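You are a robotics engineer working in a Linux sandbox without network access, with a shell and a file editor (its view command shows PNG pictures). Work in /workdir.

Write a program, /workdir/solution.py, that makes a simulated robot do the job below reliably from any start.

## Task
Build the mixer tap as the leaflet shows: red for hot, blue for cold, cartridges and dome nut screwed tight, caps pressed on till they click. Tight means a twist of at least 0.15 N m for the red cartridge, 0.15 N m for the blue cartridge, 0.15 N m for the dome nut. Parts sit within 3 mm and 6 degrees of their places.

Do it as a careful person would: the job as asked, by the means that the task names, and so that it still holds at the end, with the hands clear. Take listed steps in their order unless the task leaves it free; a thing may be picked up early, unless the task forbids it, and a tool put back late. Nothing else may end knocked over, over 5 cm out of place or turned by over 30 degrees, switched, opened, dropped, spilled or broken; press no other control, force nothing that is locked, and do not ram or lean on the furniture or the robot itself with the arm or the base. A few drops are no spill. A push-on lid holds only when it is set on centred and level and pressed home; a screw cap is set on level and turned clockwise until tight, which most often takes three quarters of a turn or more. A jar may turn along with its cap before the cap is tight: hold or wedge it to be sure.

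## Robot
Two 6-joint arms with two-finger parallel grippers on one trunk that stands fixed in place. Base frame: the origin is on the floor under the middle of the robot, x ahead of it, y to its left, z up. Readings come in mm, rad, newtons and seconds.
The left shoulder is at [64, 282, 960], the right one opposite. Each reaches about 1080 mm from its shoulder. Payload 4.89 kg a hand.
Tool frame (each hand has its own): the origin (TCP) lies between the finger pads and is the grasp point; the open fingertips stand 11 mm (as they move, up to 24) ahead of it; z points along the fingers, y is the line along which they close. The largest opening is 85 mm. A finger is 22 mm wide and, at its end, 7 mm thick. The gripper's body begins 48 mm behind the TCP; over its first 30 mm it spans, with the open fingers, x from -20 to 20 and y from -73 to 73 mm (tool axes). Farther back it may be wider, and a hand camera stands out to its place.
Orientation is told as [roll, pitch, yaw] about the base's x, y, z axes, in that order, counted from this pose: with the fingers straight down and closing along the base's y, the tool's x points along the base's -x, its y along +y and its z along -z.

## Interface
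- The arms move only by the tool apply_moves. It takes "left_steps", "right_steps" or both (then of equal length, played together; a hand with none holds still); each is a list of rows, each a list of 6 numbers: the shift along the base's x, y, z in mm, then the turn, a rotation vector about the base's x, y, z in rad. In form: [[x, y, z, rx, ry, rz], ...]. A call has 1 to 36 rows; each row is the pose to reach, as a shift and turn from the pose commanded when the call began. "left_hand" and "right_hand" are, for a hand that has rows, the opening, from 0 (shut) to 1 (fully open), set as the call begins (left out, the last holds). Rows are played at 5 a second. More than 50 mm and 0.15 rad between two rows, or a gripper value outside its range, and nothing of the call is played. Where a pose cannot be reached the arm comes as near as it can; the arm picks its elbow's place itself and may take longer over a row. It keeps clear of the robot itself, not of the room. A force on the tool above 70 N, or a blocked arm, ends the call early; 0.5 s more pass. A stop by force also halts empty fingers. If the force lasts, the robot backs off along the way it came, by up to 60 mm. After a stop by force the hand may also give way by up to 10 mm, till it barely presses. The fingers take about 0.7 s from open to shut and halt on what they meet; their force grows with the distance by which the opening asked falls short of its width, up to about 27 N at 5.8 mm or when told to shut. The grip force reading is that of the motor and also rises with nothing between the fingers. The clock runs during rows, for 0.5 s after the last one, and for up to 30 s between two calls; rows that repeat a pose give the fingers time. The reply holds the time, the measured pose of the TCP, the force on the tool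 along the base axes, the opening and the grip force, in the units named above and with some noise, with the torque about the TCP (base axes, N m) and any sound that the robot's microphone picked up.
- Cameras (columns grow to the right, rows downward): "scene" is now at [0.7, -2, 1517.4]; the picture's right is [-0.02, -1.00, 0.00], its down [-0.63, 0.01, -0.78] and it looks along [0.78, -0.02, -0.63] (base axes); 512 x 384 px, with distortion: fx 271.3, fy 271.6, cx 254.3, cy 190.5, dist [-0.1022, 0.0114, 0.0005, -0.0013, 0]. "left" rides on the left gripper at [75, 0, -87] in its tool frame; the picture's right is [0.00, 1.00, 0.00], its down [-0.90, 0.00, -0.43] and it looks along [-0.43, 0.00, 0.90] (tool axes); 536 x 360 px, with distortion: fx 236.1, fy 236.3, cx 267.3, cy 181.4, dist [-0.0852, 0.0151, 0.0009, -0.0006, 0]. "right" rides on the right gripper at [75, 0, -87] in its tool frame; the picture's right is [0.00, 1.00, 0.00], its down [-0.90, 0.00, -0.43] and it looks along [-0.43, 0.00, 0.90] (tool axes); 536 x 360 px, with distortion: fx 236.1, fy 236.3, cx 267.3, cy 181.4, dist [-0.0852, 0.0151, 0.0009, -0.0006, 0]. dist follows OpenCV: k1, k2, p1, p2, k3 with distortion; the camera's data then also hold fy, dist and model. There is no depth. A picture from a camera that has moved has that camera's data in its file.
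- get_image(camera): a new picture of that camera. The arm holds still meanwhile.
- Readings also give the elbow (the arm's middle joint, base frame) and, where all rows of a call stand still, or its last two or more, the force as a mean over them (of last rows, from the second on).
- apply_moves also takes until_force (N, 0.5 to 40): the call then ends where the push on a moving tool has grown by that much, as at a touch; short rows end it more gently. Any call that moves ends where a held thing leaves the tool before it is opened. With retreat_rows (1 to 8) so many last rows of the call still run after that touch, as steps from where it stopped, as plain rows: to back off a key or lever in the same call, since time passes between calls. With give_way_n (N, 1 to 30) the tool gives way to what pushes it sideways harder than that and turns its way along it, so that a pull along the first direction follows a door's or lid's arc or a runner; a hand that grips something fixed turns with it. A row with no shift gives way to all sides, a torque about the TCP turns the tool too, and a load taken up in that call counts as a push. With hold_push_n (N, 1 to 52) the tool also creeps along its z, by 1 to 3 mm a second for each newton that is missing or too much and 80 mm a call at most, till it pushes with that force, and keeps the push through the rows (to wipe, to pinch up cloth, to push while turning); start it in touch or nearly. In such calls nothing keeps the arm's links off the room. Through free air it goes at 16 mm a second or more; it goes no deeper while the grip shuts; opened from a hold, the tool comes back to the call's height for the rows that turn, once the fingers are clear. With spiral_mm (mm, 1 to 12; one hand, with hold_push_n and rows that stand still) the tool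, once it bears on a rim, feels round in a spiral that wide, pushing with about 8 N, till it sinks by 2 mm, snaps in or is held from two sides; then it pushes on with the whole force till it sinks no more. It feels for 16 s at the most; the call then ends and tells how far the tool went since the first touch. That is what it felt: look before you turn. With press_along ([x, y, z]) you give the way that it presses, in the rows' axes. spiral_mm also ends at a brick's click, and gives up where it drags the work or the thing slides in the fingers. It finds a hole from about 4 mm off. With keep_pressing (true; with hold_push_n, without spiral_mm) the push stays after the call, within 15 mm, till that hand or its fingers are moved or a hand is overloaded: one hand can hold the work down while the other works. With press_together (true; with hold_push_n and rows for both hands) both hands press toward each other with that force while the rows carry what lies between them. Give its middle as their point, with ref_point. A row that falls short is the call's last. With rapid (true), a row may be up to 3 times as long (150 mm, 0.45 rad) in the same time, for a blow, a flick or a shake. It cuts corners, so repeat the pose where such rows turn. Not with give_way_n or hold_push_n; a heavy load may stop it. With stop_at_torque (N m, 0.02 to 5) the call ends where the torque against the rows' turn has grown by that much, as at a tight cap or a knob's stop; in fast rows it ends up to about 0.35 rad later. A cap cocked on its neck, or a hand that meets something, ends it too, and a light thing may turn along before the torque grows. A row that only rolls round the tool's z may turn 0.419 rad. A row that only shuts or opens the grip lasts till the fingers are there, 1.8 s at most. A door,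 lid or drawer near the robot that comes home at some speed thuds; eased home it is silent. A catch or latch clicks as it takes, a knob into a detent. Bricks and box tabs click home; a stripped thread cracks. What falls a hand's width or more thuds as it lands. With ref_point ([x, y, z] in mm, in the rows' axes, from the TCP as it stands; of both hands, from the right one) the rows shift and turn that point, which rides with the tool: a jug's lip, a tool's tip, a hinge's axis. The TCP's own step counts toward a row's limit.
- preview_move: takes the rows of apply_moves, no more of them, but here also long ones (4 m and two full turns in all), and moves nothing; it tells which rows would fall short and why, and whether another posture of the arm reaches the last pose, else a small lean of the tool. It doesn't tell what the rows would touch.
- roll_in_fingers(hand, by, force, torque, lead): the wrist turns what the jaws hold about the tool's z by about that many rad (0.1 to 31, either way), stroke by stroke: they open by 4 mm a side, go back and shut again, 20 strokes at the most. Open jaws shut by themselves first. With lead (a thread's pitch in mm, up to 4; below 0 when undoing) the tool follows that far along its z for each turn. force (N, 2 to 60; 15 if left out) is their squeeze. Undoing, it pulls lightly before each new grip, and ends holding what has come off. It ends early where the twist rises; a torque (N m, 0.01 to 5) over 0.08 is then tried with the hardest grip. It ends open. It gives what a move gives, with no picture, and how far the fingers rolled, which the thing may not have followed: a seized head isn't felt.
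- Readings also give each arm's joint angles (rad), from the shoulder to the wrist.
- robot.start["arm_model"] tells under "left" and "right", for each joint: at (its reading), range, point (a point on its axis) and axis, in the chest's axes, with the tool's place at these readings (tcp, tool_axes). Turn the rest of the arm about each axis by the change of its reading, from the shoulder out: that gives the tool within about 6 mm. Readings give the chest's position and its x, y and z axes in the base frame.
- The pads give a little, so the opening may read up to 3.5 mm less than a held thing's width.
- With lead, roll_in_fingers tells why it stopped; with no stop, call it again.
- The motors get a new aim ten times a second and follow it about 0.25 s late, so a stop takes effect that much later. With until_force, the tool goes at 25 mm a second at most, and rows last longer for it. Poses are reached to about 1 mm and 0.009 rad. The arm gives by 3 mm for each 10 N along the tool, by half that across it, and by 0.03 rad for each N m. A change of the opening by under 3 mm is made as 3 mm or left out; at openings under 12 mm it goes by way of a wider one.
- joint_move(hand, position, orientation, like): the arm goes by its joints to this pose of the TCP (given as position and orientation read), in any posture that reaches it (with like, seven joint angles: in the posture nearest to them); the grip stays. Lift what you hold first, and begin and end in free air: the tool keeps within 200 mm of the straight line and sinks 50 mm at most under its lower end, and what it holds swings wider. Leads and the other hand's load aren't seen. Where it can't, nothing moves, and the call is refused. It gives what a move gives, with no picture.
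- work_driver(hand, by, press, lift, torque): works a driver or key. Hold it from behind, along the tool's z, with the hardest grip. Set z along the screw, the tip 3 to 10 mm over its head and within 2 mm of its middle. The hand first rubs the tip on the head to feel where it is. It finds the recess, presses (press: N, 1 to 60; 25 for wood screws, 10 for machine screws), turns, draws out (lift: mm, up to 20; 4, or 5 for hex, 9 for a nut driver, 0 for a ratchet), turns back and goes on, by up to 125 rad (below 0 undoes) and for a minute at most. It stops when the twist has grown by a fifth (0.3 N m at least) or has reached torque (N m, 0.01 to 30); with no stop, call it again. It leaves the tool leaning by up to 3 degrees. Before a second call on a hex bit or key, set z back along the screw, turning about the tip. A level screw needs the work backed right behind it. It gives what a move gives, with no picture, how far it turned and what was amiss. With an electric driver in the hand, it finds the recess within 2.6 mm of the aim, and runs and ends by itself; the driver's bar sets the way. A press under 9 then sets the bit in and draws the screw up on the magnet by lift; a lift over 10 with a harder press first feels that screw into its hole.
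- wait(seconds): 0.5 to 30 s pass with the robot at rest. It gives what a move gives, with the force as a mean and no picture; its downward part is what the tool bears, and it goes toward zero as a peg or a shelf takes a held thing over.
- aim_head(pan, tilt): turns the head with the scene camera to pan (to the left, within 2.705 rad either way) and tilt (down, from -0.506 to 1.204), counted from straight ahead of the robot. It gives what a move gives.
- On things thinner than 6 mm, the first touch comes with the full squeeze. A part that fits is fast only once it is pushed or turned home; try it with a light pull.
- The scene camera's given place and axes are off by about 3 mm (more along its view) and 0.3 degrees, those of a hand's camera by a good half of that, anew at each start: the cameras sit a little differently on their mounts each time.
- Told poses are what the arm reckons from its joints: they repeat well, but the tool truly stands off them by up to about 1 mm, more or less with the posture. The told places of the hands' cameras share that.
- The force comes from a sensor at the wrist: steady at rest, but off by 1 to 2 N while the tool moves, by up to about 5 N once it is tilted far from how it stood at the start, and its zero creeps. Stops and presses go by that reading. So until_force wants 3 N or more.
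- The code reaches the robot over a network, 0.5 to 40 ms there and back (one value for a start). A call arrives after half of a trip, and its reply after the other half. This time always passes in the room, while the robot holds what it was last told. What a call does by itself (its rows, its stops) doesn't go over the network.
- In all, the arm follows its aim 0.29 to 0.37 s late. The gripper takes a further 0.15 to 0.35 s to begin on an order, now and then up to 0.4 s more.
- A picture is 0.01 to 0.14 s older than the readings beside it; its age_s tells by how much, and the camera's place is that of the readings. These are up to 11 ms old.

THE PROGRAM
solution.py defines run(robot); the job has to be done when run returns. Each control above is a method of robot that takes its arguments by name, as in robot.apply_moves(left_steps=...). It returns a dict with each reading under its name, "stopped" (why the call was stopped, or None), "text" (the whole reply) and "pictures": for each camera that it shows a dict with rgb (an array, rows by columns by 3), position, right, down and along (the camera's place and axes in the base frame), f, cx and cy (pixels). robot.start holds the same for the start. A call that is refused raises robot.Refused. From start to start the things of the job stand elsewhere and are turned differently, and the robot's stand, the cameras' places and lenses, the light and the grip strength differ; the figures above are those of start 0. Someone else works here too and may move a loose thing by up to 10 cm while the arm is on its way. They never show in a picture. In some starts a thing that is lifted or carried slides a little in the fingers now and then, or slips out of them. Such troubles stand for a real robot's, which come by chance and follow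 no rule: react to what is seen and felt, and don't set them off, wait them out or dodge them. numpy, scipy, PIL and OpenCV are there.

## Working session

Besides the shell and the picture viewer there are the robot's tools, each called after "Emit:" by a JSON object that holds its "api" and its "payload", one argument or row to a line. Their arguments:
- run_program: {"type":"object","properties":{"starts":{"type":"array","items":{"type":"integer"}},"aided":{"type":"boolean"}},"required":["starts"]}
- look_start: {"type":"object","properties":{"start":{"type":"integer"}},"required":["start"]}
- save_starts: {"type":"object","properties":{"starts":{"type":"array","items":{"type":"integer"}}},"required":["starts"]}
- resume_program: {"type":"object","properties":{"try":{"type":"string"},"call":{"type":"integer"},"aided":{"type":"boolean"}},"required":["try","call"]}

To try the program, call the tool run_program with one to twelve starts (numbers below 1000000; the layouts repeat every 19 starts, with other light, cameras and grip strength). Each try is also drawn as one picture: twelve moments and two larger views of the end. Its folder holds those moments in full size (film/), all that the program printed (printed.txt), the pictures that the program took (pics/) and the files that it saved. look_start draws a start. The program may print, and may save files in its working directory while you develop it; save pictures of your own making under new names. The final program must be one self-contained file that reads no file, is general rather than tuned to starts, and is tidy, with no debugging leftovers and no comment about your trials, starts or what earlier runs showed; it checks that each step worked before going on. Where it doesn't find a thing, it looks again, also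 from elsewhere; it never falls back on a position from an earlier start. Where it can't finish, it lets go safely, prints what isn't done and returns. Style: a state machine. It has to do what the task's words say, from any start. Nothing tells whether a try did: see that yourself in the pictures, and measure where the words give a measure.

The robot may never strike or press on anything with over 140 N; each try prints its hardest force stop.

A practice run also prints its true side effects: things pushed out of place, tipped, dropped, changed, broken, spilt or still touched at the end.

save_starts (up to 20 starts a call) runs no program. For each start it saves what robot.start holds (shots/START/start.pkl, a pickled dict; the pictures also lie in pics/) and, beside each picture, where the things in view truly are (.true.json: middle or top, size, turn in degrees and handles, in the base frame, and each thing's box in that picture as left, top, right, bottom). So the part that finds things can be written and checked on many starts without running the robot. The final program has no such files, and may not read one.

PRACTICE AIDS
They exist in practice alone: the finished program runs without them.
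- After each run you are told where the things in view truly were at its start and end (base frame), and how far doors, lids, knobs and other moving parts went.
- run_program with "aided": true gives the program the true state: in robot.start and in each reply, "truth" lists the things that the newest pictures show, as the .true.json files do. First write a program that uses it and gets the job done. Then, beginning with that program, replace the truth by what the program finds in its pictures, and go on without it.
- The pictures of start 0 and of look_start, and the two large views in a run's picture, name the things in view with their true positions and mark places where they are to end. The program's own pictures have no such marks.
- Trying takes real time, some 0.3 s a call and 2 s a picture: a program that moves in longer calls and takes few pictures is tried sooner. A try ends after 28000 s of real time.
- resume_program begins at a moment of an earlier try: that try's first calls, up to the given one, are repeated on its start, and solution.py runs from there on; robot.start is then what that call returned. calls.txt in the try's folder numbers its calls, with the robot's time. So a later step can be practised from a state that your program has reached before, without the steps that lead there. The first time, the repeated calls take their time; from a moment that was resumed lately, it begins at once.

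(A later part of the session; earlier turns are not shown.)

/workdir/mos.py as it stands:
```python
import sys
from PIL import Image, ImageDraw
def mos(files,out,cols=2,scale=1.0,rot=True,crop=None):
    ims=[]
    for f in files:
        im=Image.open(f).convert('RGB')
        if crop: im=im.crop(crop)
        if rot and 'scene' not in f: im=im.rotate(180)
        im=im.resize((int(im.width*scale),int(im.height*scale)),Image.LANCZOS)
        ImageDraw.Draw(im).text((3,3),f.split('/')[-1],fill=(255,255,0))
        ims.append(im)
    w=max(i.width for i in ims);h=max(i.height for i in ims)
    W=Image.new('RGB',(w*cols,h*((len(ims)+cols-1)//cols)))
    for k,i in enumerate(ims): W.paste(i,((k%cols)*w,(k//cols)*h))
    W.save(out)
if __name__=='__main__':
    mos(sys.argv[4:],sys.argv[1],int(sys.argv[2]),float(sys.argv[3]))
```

Emit:
{"api": "run_program", "payload": {
  "starts": [150,151,152,153,154,155,156,157,158,159,160,161]
}}

```text
start 150: the program ran to its end; ended at 1208 s after 529 calls; force stops 0; side effects: none; picture: runs/051_start150/film.png
truly, at the start (base frame, mm): mixer body middle [751.0, -122.0, 912.0], turned -96.0 degrees; rubber seal middle [675.0, -295.0, 868.0], turned 180.0 degrees; chrome cover middle [688.0, 227.0, 878.0], turned -179.0 degrees; tap handle middle [778.0, 228.0, 875.0], turned -179.0 degrees; glide ring middle [735.0, -300.0, 874.0], turned 180.0 degrees; rubber seal middle [675.0, -350.0, 868.0], turned 180.0 degrees; chrome cover middle [690.0, 67.0, 878.0], turned -179.0 degrees; tap handle middle [780.0, 68.0, 875.0], turned -179.0 degrees; glide ring middle [735.0, -370.0, 874.0], turned 180.0 degrees; swivel spout middle [795.0, -399.0, 899.0], turned 180.0 degrees; red cartridge middle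 [779.0, 148.0, 897.0], turned -179.0 degrees; red handle cap middle [675.0, -465.0, 870.0], turned 180.0 degrees; blue cartridge middle [689.0, 147.0, 897.0], turned -179.0 degrees; blue handle cap middle [675.0, -410.0, 870.0], turned 180.0 degrees; dome nut middle [735.0, -440.0, 875.0], turned 180.0 degrees; kitchen scale tare button middle [664.0, 325.0, 879.0], slid to -0.0 (shut 0.0, open 2.0)
truly, at the end (base frame, mm): mixer body middle [751.0, -122.0, 912.0], turned -96.0 degrees; chrome cover middle [777.0, -199.0, 924.0], turned 161.0 degrees; tap handle middle [778.0, -199.0, 949.0], turned 127.0 degrees; glide ring middle [786.0, -125.0, 909.0], turned -131.0 degrees; chrome cover middle [793.0, -50.0, 924.0], turned 171.0 degrees; tap handle middle [793.0, -50.0, 949.0], turned 175.0 degrees; swivel spout middle [719.0, -118.0, 944.0], turned -96.0 degrees; red cartridge middle [793.0, -51.0, 936.0], turned -164.0 degrees; red handle cap middle [793.0, -51.0, 967.0], turned -144.0 degrees; blue cartridge middle [778.0, -200.0, 936.0], turned 168.0 degrees; dome nut middle [785.0, -125.0, 964.0], turned -148.0 degrees; potato middle [710.0, 590.0, 886.0], turned 180.0 degrees; teal tray middle [740.0, -380.0, 881.0], turned -90.0 degrees; kitchen scale middle [750.0, 380.0, 869.0], turned -90.0 degrees
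truly, parts that move: kitchen scale tare button slides from 0 (shut) to 2 (open) mm: -0 at the start, -0 to -0 on the way, -0 at the end; top drawer slides from 0 (shut) to 515 (open) mm: -0 at the start, -0 to -0 on the way, -0 at the end
Step 8, tap handle: it stood 8 degrees askew
The tap is built.

start 151: the program ran to its end; ended at 1280 s after 556 calls; force stops 0; side effects: none; picture: runs/051_start151/film.png
truly, at the start (base frame, mm): mixer body middle [812.0, -16.0, 912.0], turned -93.0 degrees; rubber seal middle [719.0, -192.0, 868.0], turned 179.0 degrees; chrome cover middle [745.0, 320.0, 878.0], turned -180.0 degrees; tap handle middle [835.0, 320.0, 875.0], turned -180.0 degrees; glide ring middle [779.0, -198.0, 874.0], turned 179.0 degrees; rubber seal middle [718.0, -247.0, 868.0], turned 179.0 degrees; chrome cover middle [745.0, 160.0, 878.0], turned -180.0 degrees; tap handle middle [835.0, 160.0, 875.0], turned -180.0 degrees; glide ring middle [777.0, -268.0, 874.0], turned 179.0 degrees; swivel spout middle [837.0, -298.0, 899.0], turned 179.0 degrees; red cartridge middle [835.0, 240.0, 897.0], turned 180.0 degrees; red handle cap middle [716.0, -362.0, 870.0], turned 179.0 degrees; blue cartridge middle [745.0, 240.0, 897.0], turned 180.0 degrees; blue handle cap middle [717.0, -307.0, 870.0], turned 179.0 degrees; dome nut middle [776.0, -338.0, 875.0], turned 179.0 degrees; teal tray middle [782.0, -278.0, 881.0], turned -91.0 degrees
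truly, at the end (base frame, mm): mixer body middle [812.0, -16.0, 912.0], turned -93.0 degrees; chrome cover middle [851.0, 57.0, 924.0], turned 150.0 degrees; tap handle middle [851.0, 57.0, 949.0], turned 177.0 degrees; glide ring middle [848.0, -18.0, 909.0], turned -143.0 degrees; chrome cover middle [844.0, -94.0, 924.0], turned 170.0 degrees; tap handle middle [844.0, -93.0, 949.0], turned 132.0 degrees; glide ring middle [847.0, -18.0, 950.0], turned -171.0 degrees; swivel spout middle [781.0, -13.0, 944.0], turned -94.0 degrees; red cartridge middle [851.0, 57.0, 936.0], turned -165.0 degrees; red handle cap middle [851.0, 57.0, 967.0], turned -148.0 degrees; blue cartridge middle [844.0, -93.0, 936.0], turned 136.0 degrees; blue handle cap middle [844.0, -93.0, 967.0], turned -171.0 degrees; dome nut middle [847.0, -18.0, 964.0], turned -147.0 degrees; kitchen scale middle [800.0, 480.0, 869.0], turned -90.0 degrees; teal tray middle [782.0, -278.0, 881.0], turned -91.0 degrees
truly, parts that move: kitchen scale tare button slides from 0 (shut) to 2 (open) mm: -0 at the start, -0 to -0 on the way, -0 at the end; kettle switch turns from 0 (shut) to 14 (open) degrees: 0 at the start, 0 to 0 on the way, 0 at the end; top drawer slides from 0 (shut) to 515 (open) mm: -0 at the start, -0 to -0 on the way, -0 at the end
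Step 8, tap handle: it stood -8 degrees askew
The tap is built.

start 152: the program ran to its end; ended at 1503 s after 653 calls; force stops 0; side effects: none; picture: runs/051_start152/film.png
truly, at the start (base frame, mm): mixer body middle [787.0, -81.0, 912.0], turned -3.0 degrees; rubber seal middle [724.0, -235.0, 868.0], turned 180.0 degrees; chrome cover middle [745.0, 270.0, 878.0], turned 180.0 degrees; tap handle middle [835.0, 270.0, 875.0], turned 180.0 degrees; glide ring middle [784.0, -240.0, 874.0], turned 180.0 degrees; rubber seal middle [723.0, -290.0, 868.0], turned 180.0 degrees; chrome cover middle [745.0, 110.0, 878.0], turned 180.0 degrees; tap handle middle [835.0, 110.0, 875.0], turned 180.0 degrees; glide ring middle [783.0, -310.0, 874.0], turned 180.0 degrees; swivel spout middle [843.0, -339.0, 899.0], turned 180.0 degrees; red cartridge middle [835.0, 190.0, 897.0], turned 180.0 degrees; red handle cap middle [723.0, -405.0, 870.0], turned 180.0 degrees; blue cartridge middle [745.0, 190.0, 897.0], turned 180.0 degrees; blue handle cap middle [723.0, -350.0, 870.0], turned 180.0 degrees; dome nut middle [783.0, -380.0, 875.0], turned 180.0 degrees; kitchen scale tare button middle [714.0, 375.0, 879.0], slid to -0.0 (shut 0.0, open 2.0)
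truly, at the end (base frame, mm): mixer body middle [787.0, -81.0, 912.0], turned -3.0 degrees; chrome cover middle [864.0, -51.0, 924.0], turned 160.0 degrees; tap handle middle [714.0, -43.0, 949.0], turned 88.0 degrees; glide ring middle [789.0, -47.0, 950.0], turned 172.0 degrees; chrome cover middle [714.0, -42.0, 924.0], turned 170.0 degrees; tap handle middle [863.0, -50.0, 949.0], turned 176.0 degrees; glide ring middle [789.0, -46.0, 909.0], turned -161.0 degrees; swivel spout middle [786.0, -113.0, 944.0], turned -3.0 degrees; red cartridge middle [714.0, -43.0, 936.0], turned -174.0 degrees; red handle cap middle [714.0, -43.0, 967.0], turned -146.0 degrees; blue cartridge middle [864.0, -50.0, 936.0], turned 177.0 degrees; blue handle cap middle [864.0, -50.0, 967.0], turned -146.0 degrees; dome nut middle [789.0, -46.0, 964.0], turned -81.0 degrees; kitchen scale middle [800.0, 430.0, 869.0], turned -90.0 degrees; teal tray middle [788.0, -314.0, 881.0], turned -90.0 degrees; potato middle [760.0, 640.0, 886.0], turned 180.0 degrees
truly, parts that move: kitchen scale tare button slides from 0 (shut) to 2 (open) mm: -0 at the start, -0 to -0 on the way, -0 at the end
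Step 7, tap handle: it stood -6 degrees askew
Step 8, tap handle: it stood -10 degrees askew
Step 12, swivel spout: it slipped out of the fingers
Step 12, swivel spout: it is found out of its place
Step 14, dome nut: it slipped out of the fingers
The tap is built.

start 153: the program ran to its end; ended at 1204 s after 506 calls; force stops 0; side effects: none; picture: runs/051_start153/film.png
truly, at the start (base frame, mm): mixer body middle [756.0, -18.0, 912.0], turned -95.0 degrees; rubber seal middle [675.0, -195.0, 868.0], turned 180.0 degrees; chrome cover middle [695.0, 320.0, 878.0], turned -180.0 degrees; tap handle middle [785.0, 320.0, 875.0], turned -180.0 degrees; glide ring middle [735.0, -200.0, 874.0], turned -180.0 degrees; rubber seal middle [675.0, -250.0, 868.0], turned 180.0 degrees; chrome cover middle [695.0, 160.0, 878.0], turned -180.0 degrees; tap handle middle [785.0, 160.0, 875.0], turned -180.0 degrees; glide ring middle [735.0, -270.0, 874.0], turned -180.0 degrees; swivel spout middle [795.0, -299.0, 899.0], turned 180.0 degrees; red cartridge middle [785.0, 240.0, 897.0], turned 180.0 degrees; red handle cap middle [675.0, -365.0, 870.0], turned -180.0 degrees; blue cartridge middle [695.0, 240.0, 897.0], turned 180.0 degrees; blue handle cap middle [675.0, -310.0, 870.0], turned 180.0 degrees; dome nut middle [735.0, -340.0, 875.0], turned -180.0 degrees; green tray middle [740.0, 240.0, 866.0], turned -90.0 degrees
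truly, at the end (base frame, mm): mixer body middle [756.0, -18.0, 912.0], turned -95.0 degrees; chrome cover middle [798.0, 53.0, 924.0], turned 140.0 degrees; tap handle middle [797.0, 53.0, 949.0], turned -141.0 degrees; glide ring middle [791.0, -21.0, 950.0], turned 176.0 degrees; chrome cover middle [783.0, -95.0, 924.0], turned 170.0 degrees; tap handle middle [784.0, -96.0, 949.0], turned 174.0 degrees; glide ring middle [791.0, -21.0, 909.0], turned -131.0 degrees; swivel spout middle [724.0, -14.0, 944.0], turned -96.0 degrees; red handle cap middle [798.0, 54.0, 967.0], turned -146.0 degrees; blue cartridge middle [783.0, -96.0, 936.0], turned -173.0 degrees; blue handle cap middle [783.0, -96.0, 967.0], turned -170.0 degrees; dome nut middle [791.0, -21.0, 964.0], turned -159.0 degrees; kitchen scale middle [750.0, 480.0, 869.0], turned -90.0 degrees; teal tray middle [740.0, -280.0, 881.0], turned -90.0 degrees; green tray middle [740.0, 240.0, 866.0], turned -90.0 degrees; potato middle [710.0, 690.0, 886.0], turned -180.0 degrees
truly, parts that move: kitchen scale tare button slides from 0 (shut) to 2 (open) mm: -0 at the start, -0 to -0 on the way, -0 at the end
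The tap is built.

start 154: the program ran to its end; ended at 1208 s after 512 calls; force stops 0; side effects: none; picture: runs/051_start154/film.png
truly, at the start (base frame, mm): mixer body middle [676.0, -74.0, 912.0], turned -175.0 degrees; rubber seal middle [616.0, -236.0, 868.0], turned 179.0 degrees; chrome cover middle [637.0, 281.0, 878.0], turned -179.0 degrees; tap handle middle [727.0, 282.0, 875.0], turned -179.0 degrees; glide ring middle [676.0, -242.0, 874.0], turned 179.0 degrees; rubber seal middle [614.0, -291.0, 868.0], turned 179.0 degrees; chrome cover middle [638.0, 121.0, 878.0], turned -179.0 degrees; tap handle middle [728.0, 122.0, 875.0], turned -179.0 degrees; glide ring middle [674.0, -312.0, 874.0], turned 179.0 degrees; swivel spout middle [733.0, -343.0, 899.0], turned 179.0 degrees; red cartridge middle [727.0, 202.0, 897.0], turned -179.0 degrees; red handle cap middle [611.0, -406.0, 870.0], turned 179.0 degrees; blue cartridge middle [637.0, 201.0, 897.0], turned -179.0 degrees; blue handle cap middle [613.0, -351.0, 870.0], turned 179.0 degrees; dome nut middle [672.0, -382.0, 875.0], turned 179.0 degrees; kitchen scale tare button middle [614.0, 375.0, 879.0], slid to -0.0 (shut 0.0, open 2.0)
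truly, at the end (base frame, mm): mixer body middle [677.0, -74.0, 912.0], turned -175.0 degrees; chrome cover middle [605.0, -116.0, 924.0], turned 151.0 degrees; tap handle middle [605.0, -116.0, 949.0], turned 142.0 degrees; glide ring middle [680.0, -110.0, 909.0], turned -175.0 degrees; chrome cover middle [755.0, -103.0, 924.0], turned 160.0 degrees; tap handle middle [754.0, -103.0, 949.0], turned 140.0 degrees; glide ring middle [680.0, -109.0, 950.0], turned -102.0 degrees; swivel spout middle [674.0, -43.0, 944.0], turned -175.0 degrees; red cartridge middle [754.0, -102.0, 936.0], turned 54.0 degrees; red handle cap middle [754.0, -102.0, 967.0], turned -157.0 degrees; blue cartridge middle [605.0, -116.0, 936.0], turned 175.0 degrees; blue handle cap middle [605.0, -116.0, 967.0], turned -148.0 degrees; dome nut middle [680.0, -109.0, 964.0], turned -142.0 degrees; kitchen scale middle [700.0, 430.0, 869.0], turned -90.0 degrees; teal tray middle [678.0, -323.0, 881.0], turned -91.0 degrees; potato middle [660.0, 640.0, 886.0], turned -180.0 degrees
truly, parts that move: kitchen scale tare button slides from 0 (shut) to 2 (open) mm: -0 at the start, -0 to -0 on the way, -0 at the end
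The tap is built.

start 155: the program ran to its end; ended at 1195 s after 509 calls; force stops 0; side effects: none; picture: runs/051_start155/film.png
truly, at the start (base frame, mm): mixer body middle [756.0, 78.0, 912.0], turned -88.0 degrees; rubber seal middle [673.0, -98.0, 868.0], turned 178.0 degrees; chrome cover middle [688.0, 411.0, 878.0], turned -179.0 degrees; tap handle middle [778.0, 414.0, 875.0], turned -179.0 degrees; glide ring middle [733.0, -105.0, 874.0], turned 178.0 degrees; rubber seal middle [671.0, -153.0, 868.0], turned 178.0 degrees; chrome cover middle [692.0, 252.0, 878.0], turned -179.0 degrees; tap handle middle [782.0, 254.0, 875.0], turned -179.0 degrees; glide ring middle [730.0, -175.0, 874.0], turned 178.0 degrees; swivel spout middle [789.0, -207.0, 899.0], turned 178.0 degrees; red cartridge middle [780.0, 334.0, 897.0], turned -179.0 degrees; red handle cap middle [666.0, -268.0, 870.0], turned 178.0 degrees; blue cartridge middle [690.0, 332.0, 897.0], turned -179.0 degrees; blue handle cap middle [668.0, -213.0, 870.0], turned 178.0 degrees; dome nut middle [727.0, -245.0, 875.0], turned 178.0 degrees; kitchen scale tare button middle [664.0, 525.0, 879.0], slid to -0.0 (shut 0.0, open 2.0)
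truly, at the end (base frame, mm): mixer body middle [755.0, 78.0, 912.0], turned -88.0 degrees; chrome cover middle [793.0, 5.0, 924.0], turned 141.0 degrees; tap handle middle [788.0, 155.0, 949.0], turned -177.0 degrees; glide ring middle [791.0, 80.0, 909.0], turned 156.0 degrees; chrome cover middle [788.0, 156.0, 924.0], turned 151.0 degrees; tap handle middle [793.0, 5.0, 949.0], turned -179.0 degrees; glide ring middle [791.0, 80.0, 950.0], turned -163.0 degrees; swivel spout middle [724.0, 77.0, 944.0], turned -88.0 degrees; red handle cap middle [788.0, 155.0, 967.0], turned -147.0 degrees; blue handle cap middle [793.0, 5.0, 967.0], turned -156.0 degrees; dome nut middle [790.0, 80.0, 964.0], turned -152.0 degrees; kitchen scale tare button middle [664.0, 525.0, 879.0], slid to -0.0 (shut 0.0, open 2.0); green tray middle [735.0, 333.0, 866.0], turned -89.0 degrees; kitchen scale middle [750.0, 580.0, 869.0], turned -90.0 degrees
truly, parts that move: kitchen scale tare button slides from 0 (shut) to 2 (open) mm: -0 at the start, -0 to -0 on the way, -0 at the end
The tap is built.

start 156: the program ran to its end; ended at 1172 s after 508 calls; force stops 0; side effects: none; picture: runs/051_start156/film.png
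truly, at the start (base frame, mm): mixer body middle [751.0, -114.0, 912.0], turned -92.0 degrees; rubber seal middle [670.0, -309.0, 868.0], turned 178.0 degrees; chrome cover middle [695.0, 220.0, 878.0], turned 180.0 degrees; tap handle middle [785.0, 220.0, 875.0], turned 180.0 degrees; glide ring middle [730.0, -316.0, 874.0], turned 178.0 degrees; rubber seal middle [668.0, -364.0, 868.0], turned 178.0 degrees; chrome cover middle [695.0, 60.0, 878.0], turned 180.0 degrees; tap handle middle [785.0, 60.0, 875.0], turned 180.0 degrees; glide ring middle [728.0, -386.0, 874.0], turned 178.0 degrees; swivel spout middle [787.0, -417.0, 899.0], turned 178.0 degrees; red cartridge middle [785.0, 140.0, 897.0], turned 180.0 degrees; red handle cap middle [665.0, -479.0, 870.0], turned 178.0 degrees; blue cartridge middle [695.0, 140.0, 897.0], turned 180.0 degrees; blue handle cap middle [666.0, -424.0, 870.0], turned 178.0 degrees; dome nut middle [725.0, -456.0, 875.0], turned 178.0 degrees; teal tray middle [732.0, -396.0, 881.0], turned -92.0 degrees
truly, at the end (base frame, mm): mixer body middle [751.0, -114.0, 912.0], turned -92.0 degrees; chrome cover middle [783.0, -189.0, 924.0], turned 159.0 degrees; tap handle middle [788.0, -40.0, 949.0], turned 180.0 degrees; glide ring middle [786.0, -114.0, 909.0], turned -132.0 degrees; chrome cover middle [789.0, -40.0, 924.0], turned 170.0 degrees; tap handle middle [784.0, -189.0, 949.0], turned 133.0 degrees; swivel spout middle [719.0, -112.0, 944.0], turned -92.0 degrees; red cartridge middle [788.0, -40.0, 936.0], turned -164.0 degrees; red handle cap middle [788.0, -40.0, 967.0], turned -145.0 degrees; dome nut middle [786.0, -115.0, 964.0], turned -155.0 degrees; kitchen scale tare button middle [664.0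, 325.0, 879.0], slid to -0.0 (shut 0.0, open 2.0); teal tray middle [732.0, -396.0, 881.0], turned -92.0 degrees; potato middle [710.0, 590.0, 886.0], turned 180.0 degrees; kitchen scale middle [750.0, 380.0, 869.0], turned -90.0 degrees
truly, parts that move: kitchen scale tare button slides from 0 (shut) to 2 (open) mm: -0 at the start, -0 to -0 on the way, -0 at the end; top drawer slides from 0 (shut) to 515 (open) mm: -0 at the start, -0 to -0 on the way, -0 at the end
The tap is built.

start 157: the program ran to its end; ended at 1161 s after 506 calls; force stops 0; side effects: none; picture: runs/051_start157/film.png
truly, at the start (base frame, mm): mixer body middle [722.0, -67.0, 912.0], turned -88.0 degrees; rubber seal middle [666.0, -258.0, 868.0], turned -179.0 degrees; chrome cover middle [695.0, 270.0, 878.0], turned 180.0 degrees; tap handle middle [785.0, 270.0, 875.0], turned 180.0 degrees; glide ring middle [727.0, -262.0, 874.0], turned -179.0 degrees; rubber seal middle [667.0, -313.0, 868.0], turned -179.0 degrees; chrome cover middle [695.0, 110.0, 878.0], turned 180.0 degrees; tap handle middle [785.0, 110.0, 875.0], turned 180.0 degrees; glide ring middle [728.0, -332.0, 874.0], turned -179.0 degrees; swivel spout middle [788.0, -360.0, 899.0], turned -179.0 degrees; red cartridge middle [785.0, 190.0, 897.0], turned 180.0 degrees; red handle cap middle [669.0, -428.0, 870.0], turned -179.0 degrees; blue cartridge middle [695.0, 190.0, 897.0], turned 180.0 degrees; blue handle cap middle [668.0, -373.0, 870.0], turned -179.0 degrees; dome nut middle [729.0, -402.0, 875.0], turned -179.0 degrees; kitchen scale tare button middle [664.0, 375.0, 879.0], slid to -0.0 (shut 0.0, open 2.0)
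truly, at the end (base frame, mm): mixer body middle [722.0, -68.0, 912.0], turned -88.0 degrees; chrome cover middle [761.0, -142.0, 924.0], turned 140.0 degrees; tap handle middle [754.0, 9.0, 949.0], turned 138.0 degrees; glide ring middle [758.0, -66.0, 909.0], turned -86.0 degrees; chrome cover middle [754.0, 10.0, 924.0], turned 180.0 degrees; tap handle middle [760.0, -141.0, 949.0], turned -178.0 degrees; glide ring middle [757.0, -66.0, 950.0], turned -146.0 degrees; swivel spout middle [691.0, -68.0, 944.0], turned -88.0 degrees; red cartridge middle [754.0, 9.0, 936.0], turned -162.0 degrees; red handle cap middle [754.0, 9.0, 967.0], turned -145.0 degrees; blue cartridge middle [760.0, -141.0, 936.0], turned 167.0 degrees; dome nut middle [757.0, -66.0, 964.0], turned -146.0 degrees; kitchen scale middle [750.0, 430.0, 869.0], turned -90.0 degrees; teal tray middle [733.0, -342.0, 881.0], turned -89.0 degrees; potato middle [710.0, 640.0, 886.0], turned 180.0 degrees
truly, parts that move: kitchen scale tare button slides from 0 (shut) to 2 (open) mm: -0 at the start, -0 to -0 on the way, -0 at the end; kettle switch turns from 0 (shut) to 14 (open) degrees: 0 at the start, 0 to 0 on the way, 0 at the end; top drawer slides from 0 (shut) to 515 (open) mm: -0 at the start, -0 to -0 on the way, -0 at the end
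The tap is built.

start 158: the program ran to its end; ended at 1178 s after 505 calls; force stops 0; side effects: none; picture: runs/051_start158/film.png
truly, at the start (base frame, mm): mixer body middle [752.0, -9.0, 912.0], turned -89.0 degrees; rubber seal middle [675.0, -195.0, 868.0], turned 180.0 degrees; chrome cover middle [685.0, 324.0, 878.0], turned 179.0 degrees; tap handle middle [775.0, 322.0, 875.0], turned 179.0 degrees; glide ring middle [735.0, -201.0, 874.0], turned 180.0 degrees; rubber seal middle [675.0, -250.0, 868.0], turned 180.0 degrees; chrome cover middle [683.0, 164.0, 878.0], turned 179.0 degrees; tap handle middle [773.0, 163.0, 875.0], turned 179.0 degrees; glide ring middle [735.0, -271.0, 874.0], turned 180.0 degrees; swivel spout middle [795.0, -300.0, 899.0], turned 180.0 degrees; red cartridge middle [774.0, 242.0, 897.0], turned 179.0 degrees; red handle cap middle [674.0, -365.0, 870.0], turned 180.0 degrees; blue cartridge middle [684.0, 244.0, 897.0], turned 179.0 degrees; blue handle cap middle [674.0, -310.0, 870.0], turned 180.0 degrees; dome nut middle [734.0, -341.0, 875.0], turned 180.0 degrees; kitchen scale tare button middle [664.0, 425.0, 879.0], slid to -0.0 (shut 0.0, open 2.0)
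truly, at the end (base frame, mm): mixer body middle [753.0, -9.0, 912.0], turned -89.0 degrees; chrome cover middle [788.0, -84.0, 924.0], turned 141.0 degrees; tap handle middle [786.0, 68.0, 949.0], turned -179.0 degrees; glide ring middle [788.0, -8.0, 909.0], turned -130.0 degrees; chrome cover middle [786.0, 66.0, 924.0], turned 164.0 degrees; tap handle middle [788.0, -83.0, 949.0], turned -180.0 degrees; glide ring middle [787.0, -8.0, 950.0], turned -172.0 degrees; swivel spout middle [721.0, -9.0, 944.0], turned -89.0 degrees; red handle cap middle [786.0, 67.0, 967.0], turned -136.0 degrees; blue cartridge middle [789.0, -83.0, 936.0], turned -174.0 degrees; blue handle cap middle [789.0, -83.0, 967.0], turned -160.0 degrees; dome nut middle [788.0, -8.0, 964.0], turned -153.0 degrees; kitchen scale middle [750.0, 480.0, 869.0], turned -90.0 degrees; teal tray middle [740.0, -281.0, 881.0], turned -90.0 degrees; green tray middle [729.0, 243.0, 866.0], turned -91.0 degrees; potato middle [710.0, 690.0, 886.0], turned -180.0 degrees
truly, parts that move: kitchen scale tare button slides from 0 (shut) to 2 (open) mm: -0 at the start, -0 to -0 on the way, -0 at the end; top drawer slides from 0 (shut) to 515 (open) mm: -0 at the start, -0 to -0 on the way, -0 at the end
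The tap is built.

start 159: the program ran to its end; ended at 1167 s after 498 calls; force stops 0; side effects: none; picture: runs/051_start159/film.png
truly, at the start (base frame, mm): mixer body middle [656.0, -205.0, 912.0], turned 2.0 degrees; rubber seal middle [625.0, -345.0, 868.0], turned 180.0 degrees; chrome cover middle [645.0, 170.0, 878.0], turned 180.0 degrees; tap handle middle [735.0, 170.0, 875.0], turned 180.0 degrees; glide ring middle [685.0, -350.0, 874.0], turned 180.0 degrees; rubber seal middle [625.0, -400.0, 868.0], turned 180.0 degrees; chrome cover middle [645.0, 10.0, 878.0], turned 180.0 degrees; tap handle middle [735.0, 10.0, 875.0], turned 180.0 degrees; glide ring middle [685.0, -420.0, 874.0], turned 180.0 degrees; swivel spout middle [745.0, -449.0, 899.0], turned 180.0 degrees; red cartridge middle [735.0, 90.0, 897.0], turned 180.0 degrees; red handle cap middle [625.0, -515.0, 870.0], turned 180.0 degrees; blue cartridge middle [645.0, 90.0, 897.0], turned 180.0 degrees; blue handle cap middle [625.0, -460.0, 870.0], turned 180.0 degrees; dome nut middle [685.0, -490.0, 875.0], turned 180.0 degrees; teal tray middle [690.0, -430.0, 881.0], turned -90.0 degrees
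truly, at the end (base frame, mm): mixer body middle [656.0, -205.0, 912.0], turned 2.0 degrees; chrome cover middle [730.0, -166.0, 924.0], turned 149.0 degrees; tap handle middle [730.0, -167.0, 949.0], turned 137.0 degrees; glide ring middle [655.0, -169.0, 909.0], turned -169.0 degrees; chrome cover middle [580.0, -173.0, 924.0], turned 159.0 degrees; tap handle middle [580.0, -172.0, 949.0], turned 138.0 degrees; glide ring middle [655.0, -170.0, 950.0], turned -80.0 degrees; swivel spout middle [658.0, -236.0, 944.0], turned 3.0 degrees; red cartridge middle [580.0, -172.0, 936.0], turned 166.0 degrees; red handle cap middle [580.0, -172.0, 967.0], turned -152.0 degrees; blue cartridge middle [730.0, -167.0, 936.0], turned 168.0 degrees; blue handle cap middle [730.0, -167.0, 967.0], turned -153.0 degrees; dome nut middle [655.0, -170.0, 964.0], turned -147.0 degrees; potato middle [660.0, 540.0, 886.0], turned 180.0 degrees; teal tray middle [690.0, -430.0, 881.0], turned -90.0 degrees; kitchen scale middle [700.0, 330.0, 869.0], turned -90.0 degrees
truly, parts that move: kitchen scale tare button slides from 0 (shut) to 2 (open) mm: -0 at the start, -0 to -0 on the way, -0 at the end; top drawer slides from 0 (shut) to 515 (open) mm: -0 at the start, -0 to -0 on the way, -0 at the end
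The tap is built.

start 160: the program ran to its end; ended at 1472 s after 667 calls; force stops 0; side effects: none; picture: runs/051_start160/film.png
truly, at the start (base frame, mm): mixer body middle [657.0, 3.0, 912.0], turned -2.0 degrees; rubber seal middle [619.0, -169.0, 868.0], turned 179.0 degrees; chrome cover middle [632.0, 351.0, 878.0], turned -179.0 degrees; tap handle middle [722.0, 353.0, 875.0], turned -179.0 degrees; glide ring middle [679.0, -175.0, 874.0], turned 179.0 degrees; rubber seal middle [618.0, -224.0, 868.0], turned 179.0 degrees; chrome cover middle [635.0, 191.0, 878.0], turned -179.0 degrees; tap handle middle [725.0, 193.0, 875.0], turned -179.0 degrees; glide ring middle [678.0, -245.0, 874.0], turned 179.0 degrees; swivel spout middle [738.0, -274.0, 899.0], turned 179.0 degrees; red cartridge middle [723.0, 273.0, 897.0], turned -179.0 degrees; red handle cap middle [617.0, -339.0, 870.0], turned 179.0 degrees; blue cartridge middle [633.0, 271.0, 897.0], turned -179.0 degrees; blue handle cap middle [618.0, -284.0, 870.0], turned 179.0 degrees; dome nut middle [678.0, -315.0, 875.0], turned 179.0 degrees; kitchen scale tare button middle [614.0, 475.0, 879.0], slid to -0.0 (shut 0.0, open 2.0)
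truly, at the end (base frame, mm): mixer body middle [657.0, 3.0, 912.0], turned -2.0 degrees; chrome cover middle [733.0, 35.0, 924.0], turned 146.0 degrees; tap handle middle [734.0, 36.0, 949.0], turned 177.0 degrees; glide ring middle [658.0, 38.0, 950.0], turned 117.0 degrees; chrome cover middle [583.0, 41.0, 924.0], turned 165.0 degrees; tap handle middle [583.0, 41.0, 949.0], turned 179.0 degrees; glide ring middle [658.0, 39.0, 909.0], turned -152.0 degrees; swivel spout middle [656.0, -29.0, 944.0], turned -2.0 degrees; red handle cap middle [583.0, 41.0, 967.0], turned -136.0 degrees; blue handle cap middle [733.0, 35.0, 967.0], turned -160.0 degrees; dome nut middle [658.0, 38.0, 964.0], turned -143.0 degrees; kitchen scale middle [700.0, 530.0, 869.0], turned -90.0 degrees; green tray middle [678.0, 272.0, 866.0], turned -89.0 degrees; teal tray middle [683.0, -255.0, 881.0], turned -91.0 degrees
truly, parts that move: kitchen scale tare button slides from 0 (shut) to 2 (open) mm: -0 at the start, -0 to -0 on the way, -0 at the end; top drawer slides from 0 (shut) to 515 (open) mm: -0 at the start, -0 to -0 on the way, -0 at the end
Step 5, chrome cover: it slipped out of the fingers
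Step 7, tap handle: it slipped out of the fingers
Step 7, tap handle: it stood -8 degrees askew
Step 7, tap handle: it slipped out of the fingers
Step 7, tap handle: it stood -14 degrees askew
Step 12, swivel spout: it slipped out of the fingers
Step 12, swivel spout: it is found out of its place
The tap is built.

start 161: the program ran to its end; ended at 1214 s after 516 calls; force stops 0; side effects: none; picture: runs/051_start161/film.png
truly, at the start (base frame, mm): mixer body middle [707.0, 18.0, 912.0], turned -88.0 degrees; rubber seal middle [624.0, -148.0, 868.0], turned 179.0 degrees; chrome cover middle [633.0, 366.0, 878.0], turned 179.0 degrees; tap handle middle [723.0, 365.0, 875.0], turned 179.0 degrees; glide ring middle [684.0, -154.0, 874.0], turned 179.0 degrees; rubber seal middle [623.0, -203.0, 868.0], turned 179.0 degrees; chrome cover middle [632.0, 206.0, 878.0], turned 179.0 degrees; tap handle middle [722.0, 205.0, 875.0], turned 179.0 degrees; glide ring middle [683.0, -224.0, 874.0], turned 179.0 degrees; swivel spout middle [743.0, -253.0, 899.0], turned 179.0 degrees; red cartridge middle [723.0, 285.0, 897.0], turned 179.0 degrees; red handle cap middle [622.0, -318.0, 870.0], turned 179.0 degrees; blue cartridge middle [633.0, 286.0, 897.0], turned 179.0 degrees; blue handle cap middle [622.0, -263.0, 870.0], turned 179.0 degrees; dome nut middle [682.0, -293.0, 875.0], turned 179.0 degrees; kitchen scale tare button middle [614.0, 475.0, 879.0], slid to -0.0 (shut 0.0, open 2.0)
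truly, at the end (base frame, mm): mixer body middle [707.0, 18.0, 912.0], turned -88.0 degrees; chrome cover middle [745.0, -57.0, 924.0], turned 139.0 degrees; tap handle middle [740.0, 94.0, 949.0], turned -177.0 degrees; glide ring middle [743.0, 19.0, 909.0], turned -143.0 degrees; chrome cover middle [740.0, 95.0, 924.0], turned 169.0 degrees; tap handle middle [745.0, -56.0, 949.0], turned 138.0 degrees; glide ring middle [742.0, 19.0, 950.0], turned -175.0 degrees; swivel spout middle [676.0, 16.0, 944.0], turned -87.0 degrees; red cartridge middle [740.0, 94.0, 936.0], turned 139.0 degrees; blue cartridge middle [745.0, -56.0, 936.0], turned -174.0 degrees; blue handle cap middle [745.0, -56.0, 967.0], turned -162.0 degrees; dome nut middle [742.0, 19.0, 964.0], turned -157.0 degrees; green tray middle [678.0, 285.0, 866.0], turned -91.0 degrees; kitchen scale middle [700.0, 530.0, 869.0], turned -90.0 degrees; teal tray middle [688.0, -234.0, 881.0], turned -91.0 degrees; potato middle [660.0, 740.0, 886.0], turned -180.0 degrees
truly, parts that move: kitchen scale tare button slides from 0 (shut) to 2 (open) mm: -0 at the start, -0 to -0 on the way, -0 at the end
Step 9, red handle cap: it is not there on a closer look
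The tap is built.
```

```bash
cd /workdir && python - <<'E'
import glob
from mos import mos
files=[]
for r in ['051_start150','051_start156','051_start157','051_start161','048_start149']:
    p=sorted(glob.glob(f'runs/{r}/pics/*.png'))
    files+=p[-3:]
mos(files,'/tmp/caps.png',3,0.95)
files=[]
for r in ['051_start150','051_start156','048_start149']:
    p=sorted(glob.glob(f'runs/{r}/pics/*.png'))
    files+=p[-9:-6]
mos(files,'/tmp/rings.png',3,0.95)
E
```

```text
(no output)
```

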